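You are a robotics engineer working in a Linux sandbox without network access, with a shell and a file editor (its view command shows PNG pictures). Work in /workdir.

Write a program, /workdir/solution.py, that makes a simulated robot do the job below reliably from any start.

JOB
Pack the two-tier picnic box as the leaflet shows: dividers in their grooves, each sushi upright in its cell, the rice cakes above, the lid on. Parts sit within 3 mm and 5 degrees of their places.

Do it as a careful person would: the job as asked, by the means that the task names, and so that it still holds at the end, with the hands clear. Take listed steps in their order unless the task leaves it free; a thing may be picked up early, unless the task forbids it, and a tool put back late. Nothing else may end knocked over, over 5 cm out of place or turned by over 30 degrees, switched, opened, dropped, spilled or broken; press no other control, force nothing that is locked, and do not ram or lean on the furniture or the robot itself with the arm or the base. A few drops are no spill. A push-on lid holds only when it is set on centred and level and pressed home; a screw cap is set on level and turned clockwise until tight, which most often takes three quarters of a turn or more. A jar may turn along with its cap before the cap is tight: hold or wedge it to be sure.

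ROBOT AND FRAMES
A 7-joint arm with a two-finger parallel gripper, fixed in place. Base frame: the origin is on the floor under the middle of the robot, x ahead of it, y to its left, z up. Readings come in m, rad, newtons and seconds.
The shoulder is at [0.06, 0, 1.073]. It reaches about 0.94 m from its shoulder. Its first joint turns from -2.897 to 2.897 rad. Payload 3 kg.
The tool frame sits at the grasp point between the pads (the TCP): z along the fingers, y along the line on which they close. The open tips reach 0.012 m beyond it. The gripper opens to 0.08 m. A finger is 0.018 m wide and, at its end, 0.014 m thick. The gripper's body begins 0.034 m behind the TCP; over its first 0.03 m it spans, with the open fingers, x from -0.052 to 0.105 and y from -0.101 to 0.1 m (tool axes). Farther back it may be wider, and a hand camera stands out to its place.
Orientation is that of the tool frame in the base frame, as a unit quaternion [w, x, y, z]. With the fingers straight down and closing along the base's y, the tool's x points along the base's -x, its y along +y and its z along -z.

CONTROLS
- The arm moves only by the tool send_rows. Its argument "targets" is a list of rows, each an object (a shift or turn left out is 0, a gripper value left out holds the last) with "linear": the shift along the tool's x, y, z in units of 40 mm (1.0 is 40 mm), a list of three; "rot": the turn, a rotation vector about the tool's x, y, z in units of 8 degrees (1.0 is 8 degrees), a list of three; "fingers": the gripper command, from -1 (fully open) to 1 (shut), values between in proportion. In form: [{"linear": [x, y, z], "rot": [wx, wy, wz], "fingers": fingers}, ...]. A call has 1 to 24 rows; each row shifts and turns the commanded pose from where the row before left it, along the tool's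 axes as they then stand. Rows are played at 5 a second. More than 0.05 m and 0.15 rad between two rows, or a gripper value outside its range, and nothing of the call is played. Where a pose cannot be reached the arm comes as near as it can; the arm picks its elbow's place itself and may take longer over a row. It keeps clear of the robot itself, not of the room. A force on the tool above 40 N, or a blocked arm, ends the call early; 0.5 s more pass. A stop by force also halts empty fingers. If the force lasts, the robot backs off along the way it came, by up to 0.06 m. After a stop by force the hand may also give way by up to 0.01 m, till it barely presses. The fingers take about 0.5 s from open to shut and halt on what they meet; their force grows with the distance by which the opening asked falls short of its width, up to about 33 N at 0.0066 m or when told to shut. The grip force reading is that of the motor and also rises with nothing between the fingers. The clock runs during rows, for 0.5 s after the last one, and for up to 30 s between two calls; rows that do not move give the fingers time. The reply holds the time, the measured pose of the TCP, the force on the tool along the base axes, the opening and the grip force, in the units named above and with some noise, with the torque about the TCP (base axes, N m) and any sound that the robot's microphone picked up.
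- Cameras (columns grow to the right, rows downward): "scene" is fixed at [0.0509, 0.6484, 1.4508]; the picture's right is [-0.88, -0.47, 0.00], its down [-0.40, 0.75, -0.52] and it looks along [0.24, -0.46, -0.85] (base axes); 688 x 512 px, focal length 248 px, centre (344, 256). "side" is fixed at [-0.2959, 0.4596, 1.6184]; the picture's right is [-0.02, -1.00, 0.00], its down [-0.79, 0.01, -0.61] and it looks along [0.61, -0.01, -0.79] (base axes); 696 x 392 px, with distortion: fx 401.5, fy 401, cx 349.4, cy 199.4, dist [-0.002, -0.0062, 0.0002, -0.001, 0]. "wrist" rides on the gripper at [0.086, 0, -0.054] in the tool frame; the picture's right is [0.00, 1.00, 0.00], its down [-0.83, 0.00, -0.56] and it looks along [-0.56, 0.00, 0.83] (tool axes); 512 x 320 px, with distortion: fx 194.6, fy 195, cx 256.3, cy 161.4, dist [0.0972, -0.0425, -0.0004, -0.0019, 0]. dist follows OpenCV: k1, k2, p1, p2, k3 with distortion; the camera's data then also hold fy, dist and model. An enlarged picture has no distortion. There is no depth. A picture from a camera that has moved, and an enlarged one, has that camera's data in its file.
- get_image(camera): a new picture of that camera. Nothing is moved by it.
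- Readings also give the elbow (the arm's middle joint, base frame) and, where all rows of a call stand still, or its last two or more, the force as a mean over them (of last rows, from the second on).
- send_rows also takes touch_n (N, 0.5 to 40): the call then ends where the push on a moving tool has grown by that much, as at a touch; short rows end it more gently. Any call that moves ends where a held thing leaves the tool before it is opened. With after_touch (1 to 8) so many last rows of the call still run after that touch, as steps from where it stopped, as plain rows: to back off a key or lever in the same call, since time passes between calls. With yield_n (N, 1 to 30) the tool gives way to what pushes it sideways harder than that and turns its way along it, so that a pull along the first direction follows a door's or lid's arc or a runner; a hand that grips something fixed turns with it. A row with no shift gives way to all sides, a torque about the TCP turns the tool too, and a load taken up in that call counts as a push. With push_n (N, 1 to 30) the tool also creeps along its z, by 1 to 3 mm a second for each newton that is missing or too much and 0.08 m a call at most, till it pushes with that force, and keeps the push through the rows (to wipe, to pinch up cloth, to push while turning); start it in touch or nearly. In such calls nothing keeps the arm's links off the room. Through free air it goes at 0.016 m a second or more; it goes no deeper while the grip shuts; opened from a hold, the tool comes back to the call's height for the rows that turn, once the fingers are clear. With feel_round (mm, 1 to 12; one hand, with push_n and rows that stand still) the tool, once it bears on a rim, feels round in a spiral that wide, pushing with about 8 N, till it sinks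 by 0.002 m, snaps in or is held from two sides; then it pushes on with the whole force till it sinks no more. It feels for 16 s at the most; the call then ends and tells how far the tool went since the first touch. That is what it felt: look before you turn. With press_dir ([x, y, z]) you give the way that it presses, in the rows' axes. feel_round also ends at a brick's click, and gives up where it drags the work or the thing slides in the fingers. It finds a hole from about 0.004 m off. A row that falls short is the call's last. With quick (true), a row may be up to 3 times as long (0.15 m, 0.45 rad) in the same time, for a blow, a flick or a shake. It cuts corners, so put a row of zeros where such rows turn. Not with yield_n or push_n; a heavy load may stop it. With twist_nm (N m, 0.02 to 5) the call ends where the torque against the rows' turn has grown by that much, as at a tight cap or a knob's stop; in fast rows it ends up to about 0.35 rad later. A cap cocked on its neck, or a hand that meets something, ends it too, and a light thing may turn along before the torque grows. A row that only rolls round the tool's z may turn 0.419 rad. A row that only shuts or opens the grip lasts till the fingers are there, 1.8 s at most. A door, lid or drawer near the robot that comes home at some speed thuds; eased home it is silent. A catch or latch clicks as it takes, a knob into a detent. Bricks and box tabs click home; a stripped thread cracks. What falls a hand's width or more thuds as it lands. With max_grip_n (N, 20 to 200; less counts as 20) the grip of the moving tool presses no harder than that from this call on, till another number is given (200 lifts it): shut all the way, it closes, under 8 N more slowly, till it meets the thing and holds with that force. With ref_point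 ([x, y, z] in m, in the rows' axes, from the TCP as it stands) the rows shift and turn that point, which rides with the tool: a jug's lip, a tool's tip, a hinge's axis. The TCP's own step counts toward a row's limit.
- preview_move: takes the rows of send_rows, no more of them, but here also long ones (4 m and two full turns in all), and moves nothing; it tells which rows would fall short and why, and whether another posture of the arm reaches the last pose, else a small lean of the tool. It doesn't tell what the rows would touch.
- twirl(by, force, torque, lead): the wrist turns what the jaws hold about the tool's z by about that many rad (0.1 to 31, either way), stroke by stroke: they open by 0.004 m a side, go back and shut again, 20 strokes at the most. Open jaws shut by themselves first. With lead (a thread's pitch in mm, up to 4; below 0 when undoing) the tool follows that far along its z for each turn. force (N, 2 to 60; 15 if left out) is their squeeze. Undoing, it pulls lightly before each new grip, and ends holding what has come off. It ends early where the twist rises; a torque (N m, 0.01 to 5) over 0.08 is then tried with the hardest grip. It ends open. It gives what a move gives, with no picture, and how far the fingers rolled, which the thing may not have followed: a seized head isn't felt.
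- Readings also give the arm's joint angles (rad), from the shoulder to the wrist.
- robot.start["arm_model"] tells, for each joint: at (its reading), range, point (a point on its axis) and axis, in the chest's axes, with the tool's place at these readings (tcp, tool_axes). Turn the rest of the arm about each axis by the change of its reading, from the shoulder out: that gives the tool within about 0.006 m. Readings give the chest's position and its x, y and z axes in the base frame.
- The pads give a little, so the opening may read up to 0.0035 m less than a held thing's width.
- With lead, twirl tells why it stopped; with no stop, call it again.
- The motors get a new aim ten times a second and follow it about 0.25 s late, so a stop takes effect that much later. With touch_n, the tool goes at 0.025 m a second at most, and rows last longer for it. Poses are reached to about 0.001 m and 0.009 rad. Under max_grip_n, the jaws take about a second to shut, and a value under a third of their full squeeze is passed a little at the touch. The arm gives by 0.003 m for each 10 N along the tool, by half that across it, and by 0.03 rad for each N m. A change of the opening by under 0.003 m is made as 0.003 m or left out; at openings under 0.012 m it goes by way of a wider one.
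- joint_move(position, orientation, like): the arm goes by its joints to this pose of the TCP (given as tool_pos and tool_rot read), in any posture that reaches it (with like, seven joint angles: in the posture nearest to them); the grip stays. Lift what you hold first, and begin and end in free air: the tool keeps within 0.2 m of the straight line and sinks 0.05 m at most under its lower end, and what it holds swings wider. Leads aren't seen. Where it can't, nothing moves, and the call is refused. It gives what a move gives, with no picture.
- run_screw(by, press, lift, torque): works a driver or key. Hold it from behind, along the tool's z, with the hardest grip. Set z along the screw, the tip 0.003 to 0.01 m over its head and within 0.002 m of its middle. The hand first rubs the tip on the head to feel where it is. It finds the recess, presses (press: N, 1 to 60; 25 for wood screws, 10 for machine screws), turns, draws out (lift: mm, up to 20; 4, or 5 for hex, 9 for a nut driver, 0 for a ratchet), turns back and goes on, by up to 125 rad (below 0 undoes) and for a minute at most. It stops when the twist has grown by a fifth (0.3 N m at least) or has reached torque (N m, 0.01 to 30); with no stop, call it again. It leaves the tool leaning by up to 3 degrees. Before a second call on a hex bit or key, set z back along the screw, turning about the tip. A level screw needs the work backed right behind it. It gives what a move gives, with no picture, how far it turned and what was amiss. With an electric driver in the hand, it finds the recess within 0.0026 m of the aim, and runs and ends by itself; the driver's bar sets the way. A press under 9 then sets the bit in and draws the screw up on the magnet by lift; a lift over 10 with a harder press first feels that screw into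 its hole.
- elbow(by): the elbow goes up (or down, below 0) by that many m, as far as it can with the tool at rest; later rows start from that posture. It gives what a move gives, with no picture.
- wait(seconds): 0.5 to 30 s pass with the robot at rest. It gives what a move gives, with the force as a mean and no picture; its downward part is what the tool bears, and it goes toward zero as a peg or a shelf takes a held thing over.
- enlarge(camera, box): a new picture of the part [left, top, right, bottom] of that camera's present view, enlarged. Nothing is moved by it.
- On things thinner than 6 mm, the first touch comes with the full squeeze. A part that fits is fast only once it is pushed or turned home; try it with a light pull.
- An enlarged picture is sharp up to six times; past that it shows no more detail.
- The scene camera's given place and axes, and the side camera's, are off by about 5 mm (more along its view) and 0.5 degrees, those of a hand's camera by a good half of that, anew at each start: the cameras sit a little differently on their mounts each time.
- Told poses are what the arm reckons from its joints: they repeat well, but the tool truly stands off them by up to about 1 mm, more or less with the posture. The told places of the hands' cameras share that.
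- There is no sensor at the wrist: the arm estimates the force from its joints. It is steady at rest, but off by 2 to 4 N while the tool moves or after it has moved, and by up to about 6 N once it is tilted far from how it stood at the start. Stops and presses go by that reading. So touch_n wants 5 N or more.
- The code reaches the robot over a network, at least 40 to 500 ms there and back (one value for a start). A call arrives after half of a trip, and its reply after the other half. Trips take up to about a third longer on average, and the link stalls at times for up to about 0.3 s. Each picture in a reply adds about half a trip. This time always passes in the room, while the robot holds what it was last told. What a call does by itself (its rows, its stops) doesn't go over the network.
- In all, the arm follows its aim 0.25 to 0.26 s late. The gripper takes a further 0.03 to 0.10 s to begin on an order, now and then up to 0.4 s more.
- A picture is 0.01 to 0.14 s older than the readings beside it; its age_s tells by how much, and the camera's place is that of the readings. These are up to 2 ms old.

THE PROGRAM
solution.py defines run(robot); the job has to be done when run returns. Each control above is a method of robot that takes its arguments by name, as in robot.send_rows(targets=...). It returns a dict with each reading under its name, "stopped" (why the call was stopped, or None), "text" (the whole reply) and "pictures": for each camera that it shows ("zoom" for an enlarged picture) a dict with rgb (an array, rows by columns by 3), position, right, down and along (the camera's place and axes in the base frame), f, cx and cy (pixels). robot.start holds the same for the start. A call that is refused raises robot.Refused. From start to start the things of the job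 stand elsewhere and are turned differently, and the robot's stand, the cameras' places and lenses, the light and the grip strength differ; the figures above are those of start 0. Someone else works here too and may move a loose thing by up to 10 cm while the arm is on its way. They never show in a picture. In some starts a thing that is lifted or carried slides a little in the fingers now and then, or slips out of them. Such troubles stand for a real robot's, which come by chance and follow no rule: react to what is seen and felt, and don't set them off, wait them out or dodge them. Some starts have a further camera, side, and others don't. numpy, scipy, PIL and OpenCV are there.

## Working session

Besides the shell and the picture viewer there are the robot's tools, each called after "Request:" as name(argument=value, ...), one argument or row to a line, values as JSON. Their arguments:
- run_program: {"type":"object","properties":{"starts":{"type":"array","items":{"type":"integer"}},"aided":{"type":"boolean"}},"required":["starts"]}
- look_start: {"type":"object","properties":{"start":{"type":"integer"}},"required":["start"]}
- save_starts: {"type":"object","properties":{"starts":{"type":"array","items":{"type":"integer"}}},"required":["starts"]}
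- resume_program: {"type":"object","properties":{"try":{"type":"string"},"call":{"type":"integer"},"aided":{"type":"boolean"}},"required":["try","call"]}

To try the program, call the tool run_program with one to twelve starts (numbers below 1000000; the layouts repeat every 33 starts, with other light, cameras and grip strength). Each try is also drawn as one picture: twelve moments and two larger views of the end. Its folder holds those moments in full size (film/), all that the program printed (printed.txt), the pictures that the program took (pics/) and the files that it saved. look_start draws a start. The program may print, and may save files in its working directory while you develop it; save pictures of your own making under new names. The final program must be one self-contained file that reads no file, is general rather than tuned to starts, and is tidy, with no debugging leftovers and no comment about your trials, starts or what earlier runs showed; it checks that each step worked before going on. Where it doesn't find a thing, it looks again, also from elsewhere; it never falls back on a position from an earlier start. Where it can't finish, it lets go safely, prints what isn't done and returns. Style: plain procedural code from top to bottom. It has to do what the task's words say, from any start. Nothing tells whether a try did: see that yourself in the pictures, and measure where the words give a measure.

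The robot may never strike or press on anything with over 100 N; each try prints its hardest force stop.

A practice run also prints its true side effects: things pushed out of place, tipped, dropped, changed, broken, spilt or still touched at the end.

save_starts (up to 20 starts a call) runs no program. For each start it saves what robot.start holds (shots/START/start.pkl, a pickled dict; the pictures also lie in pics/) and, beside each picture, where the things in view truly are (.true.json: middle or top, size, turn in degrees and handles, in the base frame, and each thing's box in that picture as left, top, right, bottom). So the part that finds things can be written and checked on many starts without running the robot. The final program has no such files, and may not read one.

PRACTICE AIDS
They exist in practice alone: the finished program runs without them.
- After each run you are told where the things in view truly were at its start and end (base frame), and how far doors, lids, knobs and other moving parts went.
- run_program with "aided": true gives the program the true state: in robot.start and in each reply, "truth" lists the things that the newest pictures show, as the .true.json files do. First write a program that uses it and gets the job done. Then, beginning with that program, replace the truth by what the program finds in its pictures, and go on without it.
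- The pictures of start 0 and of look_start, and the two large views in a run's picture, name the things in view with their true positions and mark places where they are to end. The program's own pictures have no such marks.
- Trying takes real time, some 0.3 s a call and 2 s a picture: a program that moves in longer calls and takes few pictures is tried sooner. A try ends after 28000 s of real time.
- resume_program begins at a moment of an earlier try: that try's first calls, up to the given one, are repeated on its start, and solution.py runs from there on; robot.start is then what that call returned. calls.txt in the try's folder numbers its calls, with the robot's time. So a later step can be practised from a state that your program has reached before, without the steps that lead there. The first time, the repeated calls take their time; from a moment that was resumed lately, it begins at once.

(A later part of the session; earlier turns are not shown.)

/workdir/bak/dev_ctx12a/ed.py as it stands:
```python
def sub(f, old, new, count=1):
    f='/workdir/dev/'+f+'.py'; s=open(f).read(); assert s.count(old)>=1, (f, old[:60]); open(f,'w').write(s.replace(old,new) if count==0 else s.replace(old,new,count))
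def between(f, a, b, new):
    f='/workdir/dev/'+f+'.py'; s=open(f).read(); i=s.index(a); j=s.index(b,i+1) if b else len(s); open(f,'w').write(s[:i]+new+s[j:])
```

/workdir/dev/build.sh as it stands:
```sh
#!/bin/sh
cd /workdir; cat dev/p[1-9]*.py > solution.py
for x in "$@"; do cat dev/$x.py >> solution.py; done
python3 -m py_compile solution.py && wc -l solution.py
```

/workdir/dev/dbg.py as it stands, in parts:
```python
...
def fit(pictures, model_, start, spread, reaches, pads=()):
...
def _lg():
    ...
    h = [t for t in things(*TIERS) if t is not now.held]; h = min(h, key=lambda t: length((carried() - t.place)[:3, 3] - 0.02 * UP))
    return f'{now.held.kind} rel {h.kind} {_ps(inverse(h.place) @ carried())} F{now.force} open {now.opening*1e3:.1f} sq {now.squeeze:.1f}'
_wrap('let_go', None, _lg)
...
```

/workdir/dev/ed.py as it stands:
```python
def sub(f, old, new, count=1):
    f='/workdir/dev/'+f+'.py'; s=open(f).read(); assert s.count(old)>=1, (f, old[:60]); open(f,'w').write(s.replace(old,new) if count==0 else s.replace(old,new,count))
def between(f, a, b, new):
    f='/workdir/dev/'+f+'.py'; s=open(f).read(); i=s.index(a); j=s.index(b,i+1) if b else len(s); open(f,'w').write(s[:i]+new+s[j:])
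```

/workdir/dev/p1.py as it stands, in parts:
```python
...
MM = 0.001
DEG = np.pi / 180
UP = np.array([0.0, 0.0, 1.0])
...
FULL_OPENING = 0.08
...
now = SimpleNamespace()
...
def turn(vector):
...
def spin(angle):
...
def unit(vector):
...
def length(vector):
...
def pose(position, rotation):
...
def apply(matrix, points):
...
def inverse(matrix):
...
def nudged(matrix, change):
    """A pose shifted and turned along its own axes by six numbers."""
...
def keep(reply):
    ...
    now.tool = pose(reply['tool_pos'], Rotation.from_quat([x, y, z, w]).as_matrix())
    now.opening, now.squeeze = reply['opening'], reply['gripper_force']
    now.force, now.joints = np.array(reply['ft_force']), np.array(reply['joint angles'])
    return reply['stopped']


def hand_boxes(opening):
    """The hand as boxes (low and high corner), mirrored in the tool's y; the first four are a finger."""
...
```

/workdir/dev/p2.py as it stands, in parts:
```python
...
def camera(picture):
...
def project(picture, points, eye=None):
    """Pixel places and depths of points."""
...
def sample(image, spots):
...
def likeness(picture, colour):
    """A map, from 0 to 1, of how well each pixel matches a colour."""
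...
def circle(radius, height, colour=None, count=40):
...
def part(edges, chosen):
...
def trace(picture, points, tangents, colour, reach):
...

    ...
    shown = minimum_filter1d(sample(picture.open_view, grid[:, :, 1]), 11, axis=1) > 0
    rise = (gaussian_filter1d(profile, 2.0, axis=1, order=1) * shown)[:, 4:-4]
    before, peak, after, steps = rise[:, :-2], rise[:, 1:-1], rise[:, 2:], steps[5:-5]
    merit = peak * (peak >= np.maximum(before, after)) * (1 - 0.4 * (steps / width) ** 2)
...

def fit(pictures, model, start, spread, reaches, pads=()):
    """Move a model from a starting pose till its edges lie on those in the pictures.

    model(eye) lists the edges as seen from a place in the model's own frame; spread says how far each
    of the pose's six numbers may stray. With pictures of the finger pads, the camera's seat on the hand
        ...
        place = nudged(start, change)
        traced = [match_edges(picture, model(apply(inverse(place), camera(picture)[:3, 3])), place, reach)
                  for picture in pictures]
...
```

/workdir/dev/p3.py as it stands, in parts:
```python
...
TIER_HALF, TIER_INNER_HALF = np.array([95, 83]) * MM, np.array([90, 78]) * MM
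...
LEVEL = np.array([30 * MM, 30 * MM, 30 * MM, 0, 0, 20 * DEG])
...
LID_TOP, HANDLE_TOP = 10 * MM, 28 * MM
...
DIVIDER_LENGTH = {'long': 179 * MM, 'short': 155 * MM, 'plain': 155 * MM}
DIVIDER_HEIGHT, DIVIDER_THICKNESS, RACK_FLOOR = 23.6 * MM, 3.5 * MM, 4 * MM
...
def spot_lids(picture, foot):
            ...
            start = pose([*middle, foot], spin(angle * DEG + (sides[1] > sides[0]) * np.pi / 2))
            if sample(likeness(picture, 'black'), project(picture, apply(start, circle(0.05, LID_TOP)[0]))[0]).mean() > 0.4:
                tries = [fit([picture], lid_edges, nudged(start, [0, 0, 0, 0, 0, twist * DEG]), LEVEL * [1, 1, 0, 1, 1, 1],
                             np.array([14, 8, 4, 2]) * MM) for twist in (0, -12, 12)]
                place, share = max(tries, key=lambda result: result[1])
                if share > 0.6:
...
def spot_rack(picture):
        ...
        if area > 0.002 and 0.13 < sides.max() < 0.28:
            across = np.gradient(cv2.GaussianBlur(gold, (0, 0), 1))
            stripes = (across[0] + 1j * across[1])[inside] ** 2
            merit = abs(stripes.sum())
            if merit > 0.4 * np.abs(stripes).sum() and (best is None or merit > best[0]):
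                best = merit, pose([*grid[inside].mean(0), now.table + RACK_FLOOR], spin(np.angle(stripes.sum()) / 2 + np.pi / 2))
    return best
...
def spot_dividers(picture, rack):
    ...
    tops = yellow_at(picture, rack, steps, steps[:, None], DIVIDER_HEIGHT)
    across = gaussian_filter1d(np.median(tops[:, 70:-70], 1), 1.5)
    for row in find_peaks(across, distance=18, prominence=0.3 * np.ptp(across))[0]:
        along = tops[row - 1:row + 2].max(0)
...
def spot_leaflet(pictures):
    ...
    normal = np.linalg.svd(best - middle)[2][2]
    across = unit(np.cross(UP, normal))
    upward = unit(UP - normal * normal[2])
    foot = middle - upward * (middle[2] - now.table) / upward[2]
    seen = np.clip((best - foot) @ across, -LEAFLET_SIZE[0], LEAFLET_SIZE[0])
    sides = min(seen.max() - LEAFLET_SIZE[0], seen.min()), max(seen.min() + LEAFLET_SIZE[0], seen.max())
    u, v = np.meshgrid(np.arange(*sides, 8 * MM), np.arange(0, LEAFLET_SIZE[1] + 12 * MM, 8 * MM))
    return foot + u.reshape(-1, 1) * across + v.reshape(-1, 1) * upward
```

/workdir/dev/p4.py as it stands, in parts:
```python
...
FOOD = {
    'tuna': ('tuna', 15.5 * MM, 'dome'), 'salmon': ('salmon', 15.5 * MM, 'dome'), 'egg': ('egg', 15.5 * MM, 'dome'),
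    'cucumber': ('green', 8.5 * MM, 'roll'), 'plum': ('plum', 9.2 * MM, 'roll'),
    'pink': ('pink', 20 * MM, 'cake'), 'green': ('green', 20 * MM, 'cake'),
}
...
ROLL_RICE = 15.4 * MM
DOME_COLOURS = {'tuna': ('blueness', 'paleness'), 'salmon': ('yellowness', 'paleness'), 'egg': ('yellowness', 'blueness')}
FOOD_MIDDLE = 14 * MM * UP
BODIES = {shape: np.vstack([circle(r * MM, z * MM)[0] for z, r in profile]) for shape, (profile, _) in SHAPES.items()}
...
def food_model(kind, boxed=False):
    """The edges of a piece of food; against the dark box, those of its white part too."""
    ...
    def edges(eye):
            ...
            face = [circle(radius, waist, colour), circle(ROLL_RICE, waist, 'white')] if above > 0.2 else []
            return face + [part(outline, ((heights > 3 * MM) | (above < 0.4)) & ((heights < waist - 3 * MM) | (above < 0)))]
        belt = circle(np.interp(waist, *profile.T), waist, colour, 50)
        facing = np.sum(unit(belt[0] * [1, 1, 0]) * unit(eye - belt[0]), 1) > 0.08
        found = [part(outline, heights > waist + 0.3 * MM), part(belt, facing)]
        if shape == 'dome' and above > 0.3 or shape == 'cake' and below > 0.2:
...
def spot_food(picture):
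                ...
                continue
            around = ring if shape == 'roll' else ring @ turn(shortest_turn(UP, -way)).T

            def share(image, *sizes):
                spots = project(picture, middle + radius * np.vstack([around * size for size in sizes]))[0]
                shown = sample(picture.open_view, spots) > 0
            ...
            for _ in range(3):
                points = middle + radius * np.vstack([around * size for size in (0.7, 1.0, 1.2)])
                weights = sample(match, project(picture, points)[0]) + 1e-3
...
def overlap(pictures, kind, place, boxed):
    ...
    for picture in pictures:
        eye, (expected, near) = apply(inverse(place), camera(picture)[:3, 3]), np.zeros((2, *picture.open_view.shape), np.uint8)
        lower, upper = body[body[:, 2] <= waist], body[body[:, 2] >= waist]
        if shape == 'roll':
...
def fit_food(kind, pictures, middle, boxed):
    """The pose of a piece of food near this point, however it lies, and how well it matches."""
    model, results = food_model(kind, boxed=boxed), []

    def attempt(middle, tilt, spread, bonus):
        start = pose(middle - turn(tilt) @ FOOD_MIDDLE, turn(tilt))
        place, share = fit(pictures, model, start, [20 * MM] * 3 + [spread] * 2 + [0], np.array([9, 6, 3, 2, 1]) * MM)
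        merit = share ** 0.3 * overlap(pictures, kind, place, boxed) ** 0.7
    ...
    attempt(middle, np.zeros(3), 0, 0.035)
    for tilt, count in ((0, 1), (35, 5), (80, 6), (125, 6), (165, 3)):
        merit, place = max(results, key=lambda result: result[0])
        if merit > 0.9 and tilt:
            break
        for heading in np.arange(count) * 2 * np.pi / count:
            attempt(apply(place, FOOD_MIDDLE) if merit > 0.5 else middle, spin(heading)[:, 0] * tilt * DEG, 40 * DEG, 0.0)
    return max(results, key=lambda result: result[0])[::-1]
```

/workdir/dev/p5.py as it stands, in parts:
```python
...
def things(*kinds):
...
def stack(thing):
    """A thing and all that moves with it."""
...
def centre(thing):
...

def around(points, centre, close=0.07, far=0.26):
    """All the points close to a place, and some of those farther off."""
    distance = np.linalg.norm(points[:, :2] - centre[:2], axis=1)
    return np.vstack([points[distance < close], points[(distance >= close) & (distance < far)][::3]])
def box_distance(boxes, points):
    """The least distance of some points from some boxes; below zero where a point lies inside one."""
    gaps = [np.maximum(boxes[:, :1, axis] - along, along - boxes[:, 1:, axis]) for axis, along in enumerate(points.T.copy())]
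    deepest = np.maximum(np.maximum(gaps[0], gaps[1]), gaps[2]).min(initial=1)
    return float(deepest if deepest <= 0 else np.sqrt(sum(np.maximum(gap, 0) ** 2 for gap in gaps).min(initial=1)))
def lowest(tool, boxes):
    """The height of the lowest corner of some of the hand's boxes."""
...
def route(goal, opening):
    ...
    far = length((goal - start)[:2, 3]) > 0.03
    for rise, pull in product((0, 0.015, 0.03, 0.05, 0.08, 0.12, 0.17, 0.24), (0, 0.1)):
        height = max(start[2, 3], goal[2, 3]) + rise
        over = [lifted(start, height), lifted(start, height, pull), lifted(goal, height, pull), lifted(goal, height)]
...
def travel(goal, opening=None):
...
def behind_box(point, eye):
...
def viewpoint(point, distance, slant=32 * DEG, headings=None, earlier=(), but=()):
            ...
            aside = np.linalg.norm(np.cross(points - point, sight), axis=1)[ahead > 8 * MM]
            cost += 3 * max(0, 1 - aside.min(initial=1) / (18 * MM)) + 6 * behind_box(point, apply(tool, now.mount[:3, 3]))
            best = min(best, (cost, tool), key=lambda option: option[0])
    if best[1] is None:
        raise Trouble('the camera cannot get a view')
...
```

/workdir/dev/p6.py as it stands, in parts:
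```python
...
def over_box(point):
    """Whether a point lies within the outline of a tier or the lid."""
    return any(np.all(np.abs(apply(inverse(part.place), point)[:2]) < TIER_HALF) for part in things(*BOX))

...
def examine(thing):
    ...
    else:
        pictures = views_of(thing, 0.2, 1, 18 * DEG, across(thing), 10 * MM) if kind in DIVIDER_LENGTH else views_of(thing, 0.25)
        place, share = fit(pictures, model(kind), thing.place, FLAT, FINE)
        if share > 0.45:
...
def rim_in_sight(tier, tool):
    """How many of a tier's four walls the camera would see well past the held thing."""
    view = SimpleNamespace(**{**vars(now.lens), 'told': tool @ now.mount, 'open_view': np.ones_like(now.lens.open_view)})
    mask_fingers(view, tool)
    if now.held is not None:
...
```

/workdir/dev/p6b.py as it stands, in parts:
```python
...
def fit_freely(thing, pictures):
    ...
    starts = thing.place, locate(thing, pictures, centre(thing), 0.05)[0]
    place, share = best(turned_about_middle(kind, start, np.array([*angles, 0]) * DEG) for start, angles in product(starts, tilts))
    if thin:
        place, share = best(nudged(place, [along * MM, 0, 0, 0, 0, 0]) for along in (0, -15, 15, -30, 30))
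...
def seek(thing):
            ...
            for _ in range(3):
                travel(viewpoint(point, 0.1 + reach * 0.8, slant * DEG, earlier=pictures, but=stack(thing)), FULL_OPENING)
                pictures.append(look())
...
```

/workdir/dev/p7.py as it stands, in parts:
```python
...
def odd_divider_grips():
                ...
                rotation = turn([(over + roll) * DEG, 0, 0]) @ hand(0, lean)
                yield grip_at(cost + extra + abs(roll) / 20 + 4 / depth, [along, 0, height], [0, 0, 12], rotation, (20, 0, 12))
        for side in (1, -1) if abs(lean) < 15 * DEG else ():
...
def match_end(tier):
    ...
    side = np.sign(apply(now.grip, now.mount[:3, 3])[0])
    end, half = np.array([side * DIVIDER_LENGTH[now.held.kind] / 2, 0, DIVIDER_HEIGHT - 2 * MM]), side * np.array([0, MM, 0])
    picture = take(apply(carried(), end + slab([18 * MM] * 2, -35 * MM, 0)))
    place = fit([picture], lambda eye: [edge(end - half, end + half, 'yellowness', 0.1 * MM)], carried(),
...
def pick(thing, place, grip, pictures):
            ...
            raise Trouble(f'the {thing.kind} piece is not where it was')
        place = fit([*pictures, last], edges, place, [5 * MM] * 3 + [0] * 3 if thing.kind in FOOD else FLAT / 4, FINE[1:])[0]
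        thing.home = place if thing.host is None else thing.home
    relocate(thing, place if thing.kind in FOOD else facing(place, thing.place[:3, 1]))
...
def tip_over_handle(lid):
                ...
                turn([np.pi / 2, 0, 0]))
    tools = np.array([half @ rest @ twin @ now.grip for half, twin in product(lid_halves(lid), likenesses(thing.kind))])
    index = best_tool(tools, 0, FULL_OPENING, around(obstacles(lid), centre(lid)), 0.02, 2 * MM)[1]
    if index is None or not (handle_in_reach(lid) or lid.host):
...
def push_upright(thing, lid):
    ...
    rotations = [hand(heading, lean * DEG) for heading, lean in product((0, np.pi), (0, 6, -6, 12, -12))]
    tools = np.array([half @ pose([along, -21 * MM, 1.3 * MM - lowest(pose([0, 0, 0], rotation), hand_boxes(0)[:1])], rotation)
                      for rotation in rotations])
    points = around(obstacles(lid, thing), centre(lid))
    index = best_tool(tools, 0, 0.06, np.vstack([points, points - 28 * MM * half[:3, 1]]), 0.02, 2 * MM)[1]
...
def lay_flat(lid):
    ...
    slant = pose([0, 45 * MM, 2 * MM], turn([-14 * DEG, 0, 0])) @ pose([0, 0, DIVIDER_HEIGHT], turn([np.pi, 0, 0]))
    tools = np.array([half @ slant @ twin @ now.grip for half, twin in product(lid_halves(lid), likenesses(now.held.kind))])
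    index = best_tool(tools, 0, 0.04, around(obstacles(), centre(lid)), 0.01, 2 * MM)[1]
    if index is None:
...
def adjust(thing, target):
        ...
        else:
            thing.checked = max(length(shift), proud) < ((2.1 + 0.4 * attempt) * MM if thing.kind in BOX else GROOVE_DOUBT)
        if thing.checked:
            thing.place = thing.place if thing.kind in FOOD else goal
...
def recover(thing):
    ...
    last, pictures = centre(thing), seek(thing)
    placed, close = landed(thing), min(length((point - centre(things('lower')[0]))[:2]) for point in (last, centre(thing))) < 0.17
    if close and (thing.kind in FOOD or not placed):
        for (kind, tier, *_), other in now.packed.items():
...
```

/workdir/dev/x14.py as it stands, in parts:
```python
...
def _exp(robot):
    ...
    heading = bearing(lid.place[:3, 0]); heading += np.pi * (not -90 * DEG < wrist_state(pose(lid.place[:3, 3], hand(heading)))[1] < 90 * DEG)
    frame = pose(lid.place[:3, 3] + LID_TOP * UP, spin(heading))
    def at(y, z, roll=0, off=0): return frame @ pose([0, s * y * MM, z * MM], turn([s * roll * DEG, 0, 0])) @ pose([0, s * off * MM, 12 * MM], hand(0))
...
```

```bash
cd /workdir; cat > tmp/e1.py <<'E'
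import sys; sys.path.insert(0,'/workdir/dev')
from ed import sub
sub('p1','''    now.opening, now.squeeze = reply['opening'], reply['gripper_force']
    now.force, now.joints = np.array(reply['ft_force']), np.array(reply['joint angles'])
''','''    now.opening, now.squeeze, now.joints = reply['opening'], reply['gripper_force'], reply['joint angles']
''')
sub('p2','''    rise = (gaussian_filter1d(profile, 2.0, axis=1, order=1) * shown)[:, 4:-4]
    before, peak, after, steps = rise[:, :-2], rise[:, 1:-1], rise[:, 2:], steps[5:-5]''','''    slope = (gaussian_filter1d(profile, 2.0, axis=1, order=1) * shown)[:, 4:-4]
    before, peak, after, steps = slope[:, :-2], slope[:, 1:-1], slope[:, 2:], steps[5:-5]''')
sub('p3','''            if sample(likeness(picture, 'black'), project(picture, apply(start, circle(0.05, LID_TOP)[0]))[0]).mean() > 0.4:
                tries = [fit([picture], lid_edges, nudged(start, [0, 0, 0, 0, 0, twist * DEG]), LEVEL * [1, 1, 0, 1, 1, 1],
                             np.array([14, 8, 4, 2]) * MM) for twist in (0, -12, 12)]
''','''            plate = project(picture, apply(start, circle(0.05, LID_TOP)[0]))[0]
            if sample(likeness(picture, 'black'), plate).mean() > 0.4:
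                tries = [fit([picture], lid_edges, nudged(start, [0, 0, 0, 0, 0, twist * DEG]),
                             LEVEL * [1, 1, 0, 1, 1, 1], np.array([14, 8, 4, 2]) * MM) for twist in (0, -12, 12)]
''')
sub('p3','''            across = np.gradient(cv2.GaussianBlur(gold, (0, 0), 1))
            stripes = (across[0] + 1j * across[1])[inside] ** 2
            merit = abs(stripes.sum())
''','''            slopes = np.gradient(cv2.GaussianBlur(gold, (0, 0), 1))
            stripes = (slopes[0] + 1j * slopes[1])[inside] ** 2
            merit, heading = abs(stripes.sum()), np.angle(stripes.sum()) / 2 + np.pi / 2
''')
sub('p3','spin(np.angle(stripes.sum()) / 2 + np.pi / 2))','spin(heading))')
sub('p3','''    across = gaussian_filter1d(np.median(tops[:, 70:-70], 1), 1.5)
    for row in find_peaks(across, distance=18, prominence=0.3 * np.ptp(across))[0]:''','''    profile = gaussian_filter1d(np.median(tops[:, 70:-70], 1), 1.5)
    for row in find_peaks(profile, distance=18, prominence=0.3 * np.ptp(profile))[0]:''')
sub('p3','    across = unit(np.cross(UP, normal))','    sideways = unit(np.cross(UP, normal))')
sub('p3','(best - foot) @ across','(best - foot) @ sideways')
sub('p3','u.reshape(-1, 1) * across','u.reshape(-1, 1) * sideways')
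sub('p4','''DOME_COLOURS = {'tuna': ('blueness', 'paleness'), 'salmon': ('yellowness', 'paleness'), 'egg': ('yellowness', 'blueness')}
''','''
# What tells the topping of a dome, and the garnish on it, from the inside of the box.
DOME_COLOURS = {'tuna': ('blueness', 'paleness'), 'salmon': ('yellowness', 'paleness'),
                'egg': ('yellowness', 'blueness')}
''')
sub('p4','''            return face + [part(outline, ((heights > 3 * MM) | (above < 0.4)) & ((heights < waist - 3 * MM) | (above < 0)))]
''','''            wrapper = ((heights > 3 * MM) | (above < 0.4)) & ((heights < waist - 3 * MM) | (above < 0))
            return face + [part(outline, wrapper)]
''')
sub('p4','        facing = np.sum(','        shown = np.sum(')
sub('p4','part(belt, facing)','part(belt, shown)')
sub('p4',"            around = ring if","            rim = ring if")
sub('p4',"np.vstack([around * size for size in sizes])","np.vstack([rim * size for size in sizes])")
sub('p4',"np.vstack([around * size for size in (0.7","np.vstack([rim * size for size in (0.7")
sub('p4','''        eye, (expected, near) = apply(inverse(place), camera(picture)[:3, 3]), np.zeros((2, *picture.open_view.shape), np.uint8)
''','''        eye = apply(inverse(place), camera(picture)[:3, 3])
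        expected, near = np.zeros((2, *picture.open_view.shape), np.uint8)
''')
sub('p4','''    model, results = food_model(kind, boxed=boxed), []

    def attempt(middle, tilt, spread, bonus):
        start = pose(middle - turn(tilt) @ FOOD_MIDDLE, turn(tilt))
        place, share = fit(pictures, model, start,''','''    edges, results = food_model(kind, boxed), []

    def attempt(middle, lean, spread, bonus):
        start = pose(middle - turn(lean) @ FOOD_MIDDLE, turn(lean))
        place, share = fit(pictures, edges, start,''')
sub('p4','''    for tilt, count in ((0, 1), (35, 5), (80, 6), (125, 6), (165, 3)):
        merit, place = max(results, key=lambda result: result[0])
        if merit > 0.9 and tilt:
            break
        for heading in np.arange(count) * 2 * np.pi / count:
            attempt(apply(place, FOOD_MIDDLE) if merit > 0.5 else middle, spin(heading)[:, 0] * tilt * DEG, 40 * DEG, 0.0)
''','''    for angle, count in ((0, 1), (35, 5), (80, 6), (125, 6), (165, 3)):
        merit, place = max(results, key=lambda result: result[0])
        if merit > 0.9 and angle:
            break
        for axis in circle(1.0, 0.0, count=count)[0]:
            attempt(apply(place, FOOD_MIDDLE) if merit > 0.5 else middle, axis * angle * DEG, 40 * DEG, 0.0)
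''')
sub('p5','''def around(points, centre, close=0.07, far=0.26):''','''def around(points, spot, close=0.07, far=0.26):''')
sub('p5','points[:, :2] - centre[:2], axis=1)','points[:, :2] - spot[:2], axis=1)')
sub('p5','''    gaps = [np.maximum(boxes[:, :1, axis] - along, along - boxes[:, 1:, axis]) for axis, along in enumerate(points.T.copy())]''',
'''    gaps = [np.maximum(boxes[:, :1, axis] - along, along - boxes[:, 1:, axis])
            for axis, along in enumerate(points.T.copy())]''')
sub('p5','for rise, pull in product','for climb, pull in product')
sub('p5','goal[2, 3]) + rise','goal[2, 3]) + climb')
sub('p5','''            cost += 3 * max(0, 1 - aside.min(initial=1) / (18 * MM)) + 6 * behind_box(point, apply(tool, now.mount[:3, 3]))
''','''            cost += 3 * max(0, 1 - aside.min(initial=1) / (18 * MM))
            cost += 6 * behind_box(point, apply(tool, now.mount[:3, 3]))
''')
sub('p6','np.abs(apply(inverse(part.place), point)[:2]) < TIER_HALF) for part in things(*BOX))','np.abs(apply(inverse(thing.place), point)[:2]) < TIER_HALF) for thing in things(*BOX))')
sub('p6','''        pictures = views_of(thing, 0.2, 1, 18 * DEG, across(thing), 10 * MM) if kind in DIVIDER_LENGTH else views_of(thing, 0.25)
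''','''        thin = kind in DIVIDER_LENGTH
        pictures = views_of(thing, 0.2, 1, 18 * DEG, across(thing), 10 * MM) if thin else views_of(thing, 0.25)
''')
sub('p6','''    view = SimpleNamespace(**{**vars(now.lens), 'told': tool @ now.mount, 'open_view': np.ones_like(now.lens.open_view)})
''','''    view = SimpleNamespace(**vars(now.lens))
    view.told, view.open_view = tool @ now.mount, np.ones_like(view.open_view)
''')
sub('p6b','''    place, share = best(turned_about_middle(kind, start, np.array([*angles, 0]) * DEG) for start, angles in product(starts, tilts))''',
'''    place, share = best(turned_about_middle(kind, start, np.array([*angles, 0]) * DEG)
                        for start, angles in product(starts, tilts))''')
sub('p6b','''                travel(viewpoint(point, 0.1 + reach * 0.8, slant * DEG, earlier=pictures, but=stack(thing)), FULL_OPENING)''',
'''                travel(viewpoint(point, 0.1 + reach * 0.8, slant * DEG, None, pictures, stack(thing)), FULL_OPENING)''')
sub('p7','''                yield grip_at(cost + extra + abs(roll) / 20 + 4 / depth, [along, 0, height], [0, 0, 12], rotation, (20, 0, 12))''',
'''                total = cost + extra + abs(roll) / 20 + 4 / depth
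                yield grip_at(total, [along, 0, height], [0, 0, 12], rotation, (20, 0, 12))''')
sub('p7','''    end, half = np.array([side * DIVIDER_LENGTH[now.held.kind] / 2, 0, DIVIDER_HEIGHT - 2 * MM]), side * np.array([0, MM, 0])
''','''    end = np.array([side * DIVIDER_LENGTH[now.held.kind] / 2, 0, DIVIDER_HEIGHT - 2 * MM])
    half = side * np.array([0, MM, 0])
''')
sub('p7','''        place = fit([*pictures, last], edges, place, [5 * MM] * 3 + [0] * 3 if thing.kind in FOOD else FLAT / 4, FINE[1:])[0]
''','''        spread = [5 * MM] * 3 + [0] * 3 if thing.kind in FOOD else FLAT / 4
        place = fit([*pictures, last], edges, place, spread, FINE[1:])[0]
''')
sub('p7','''    tools = np.array([half @ pose([along, -21 * MM, 1.3 * MM - lowest(pose([0, 0, 0], rotation), hand_boxes(0)[:1])], rotation)
                      for rotation in rotations])
''','''    heights = [1.3 * MM - lowest(pose([0, 0, 0], rotation), hand_boxes(0)[:1]) for rotation in rotations]
    tools = np.array([half @ pose([along, -21 * MM, height], rotation) for height, rotation in zip(heights, rotations)])
''')
sub('p7','''    tools = np.array([half @ slant @ twin @ now.grip for half, twin in product(lid_halves(lid), likenesses(now.held.kind))])
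''','''    tools = np.vstack([half @ slant @ likenesses(now.held.kind) @ now.grip for half in lid_halves(lid)])
''')
sub('p7','''    tools = np.array([half @ rest @ twin @ now.grip for half, twin in product(lid_halves(lid), likenesses(thing.kind))])
''','''    tools = np.vstack([half @ rest @ likenesses(thing.kind) @ now.grip for half in lid_halves(lid)])
''')
sub('p7','''            thing.checked = max(length(shift), proud) < ((2.1 + 0.4 * attempt) * MM if thing.kind in BOX else GROOVE_DOUBT)
''','''            allowed = (2.1 + 0.4 * attempt) * MM if thing.kind in BOX else GROOVE_DOUBT
            thing.checked = max(length(shift), proud) < allowed
''')
sub('p7','''    placed, close = landed(thing), min(length((point - centre(things('lower')[0]))[:2]) for point in (last, centre(thing))) < 0.17
''','''    placed = landed(thing)
    close = min(length((point - centre(things('lower')[0]))[:2]) for point in (last, centre(thing))) < 0.17
''')
E
python3 tmp/e1.py; grep -n "def fit(" -A3 dev/p2.py | head; sed -i 's/^def fit(pictures, model, start, spread, reaches, pads=()):/def fit(pictures, edges, start, spread, reaches, pads=()):/; s/^    model(eye) lists the edges as seen/    edges(eye) lists the edges as seen/; s/match_edges(picture, model(apply(inverse(place)/match_edges(picture, edges(apply(inverse(place)/' dev/p2.py
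sed -i 's/ F{now.force}//; s/_log(.POSTURE., n, now.joints,/_log("POSTURE", n, np.array(now.joints),/' dev/dbg.py; grep -n "now.force" dev/*.py; dev/build.sh; python3 dev/lint.py
```

```text
236:def fit(pictures, model, start, spread, reaches, pads=()):
237-    """Move a model from a starting pose till its edges lie on those in the pictures.
238-
239-    model(eye) lists the edges as seen from a place in the model's own frame; spread says how far each
dev/x12.py:33:        _log('EXP down', s, (now.tool - tool)[:3, 3] * 1e3, now.force)
dev/x9.py:27:            follow(line(now.tool, backed(tool, 0.016), 0.005)); settle(backed(tool, 0.016)); keep(robot.wait(seconds=0.5)); f0 = now.force
dev/x9.py:28:            st = follow(line(now.tool, tool, speed * MM), touch_n=7); m = miss(tool)[0]; keep(robot.wait(seconds=0.5)); f1 = now.force - f0; o1, s1 = now.opening, now.squeeze
2483 solution.py
unused ['run']
dups []
tier_edges unused {'eye'} undefined set() shadows set()
match_end unused {'eye'} undefined set() shadows set()
now never read []
```

```bash
cd /workdir; ls runs/052_start171 | head -20; ls runs/052_start171/film; cp -r dev bak/dev_ctx12b; cp solution.py bak/solution_053.py
```

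```text
calls.txt
film
film.png
log.txt
pics
printed.txt
recs.pkl
solution.py
00_0s.png
01_39s.png
02_78s.png
03_118s.png
04_173s.png
05_246s.png
06_343s.png
07_472s.png
08_655s.png
09_773s.png
10_907s.png
11_1035s.png
```

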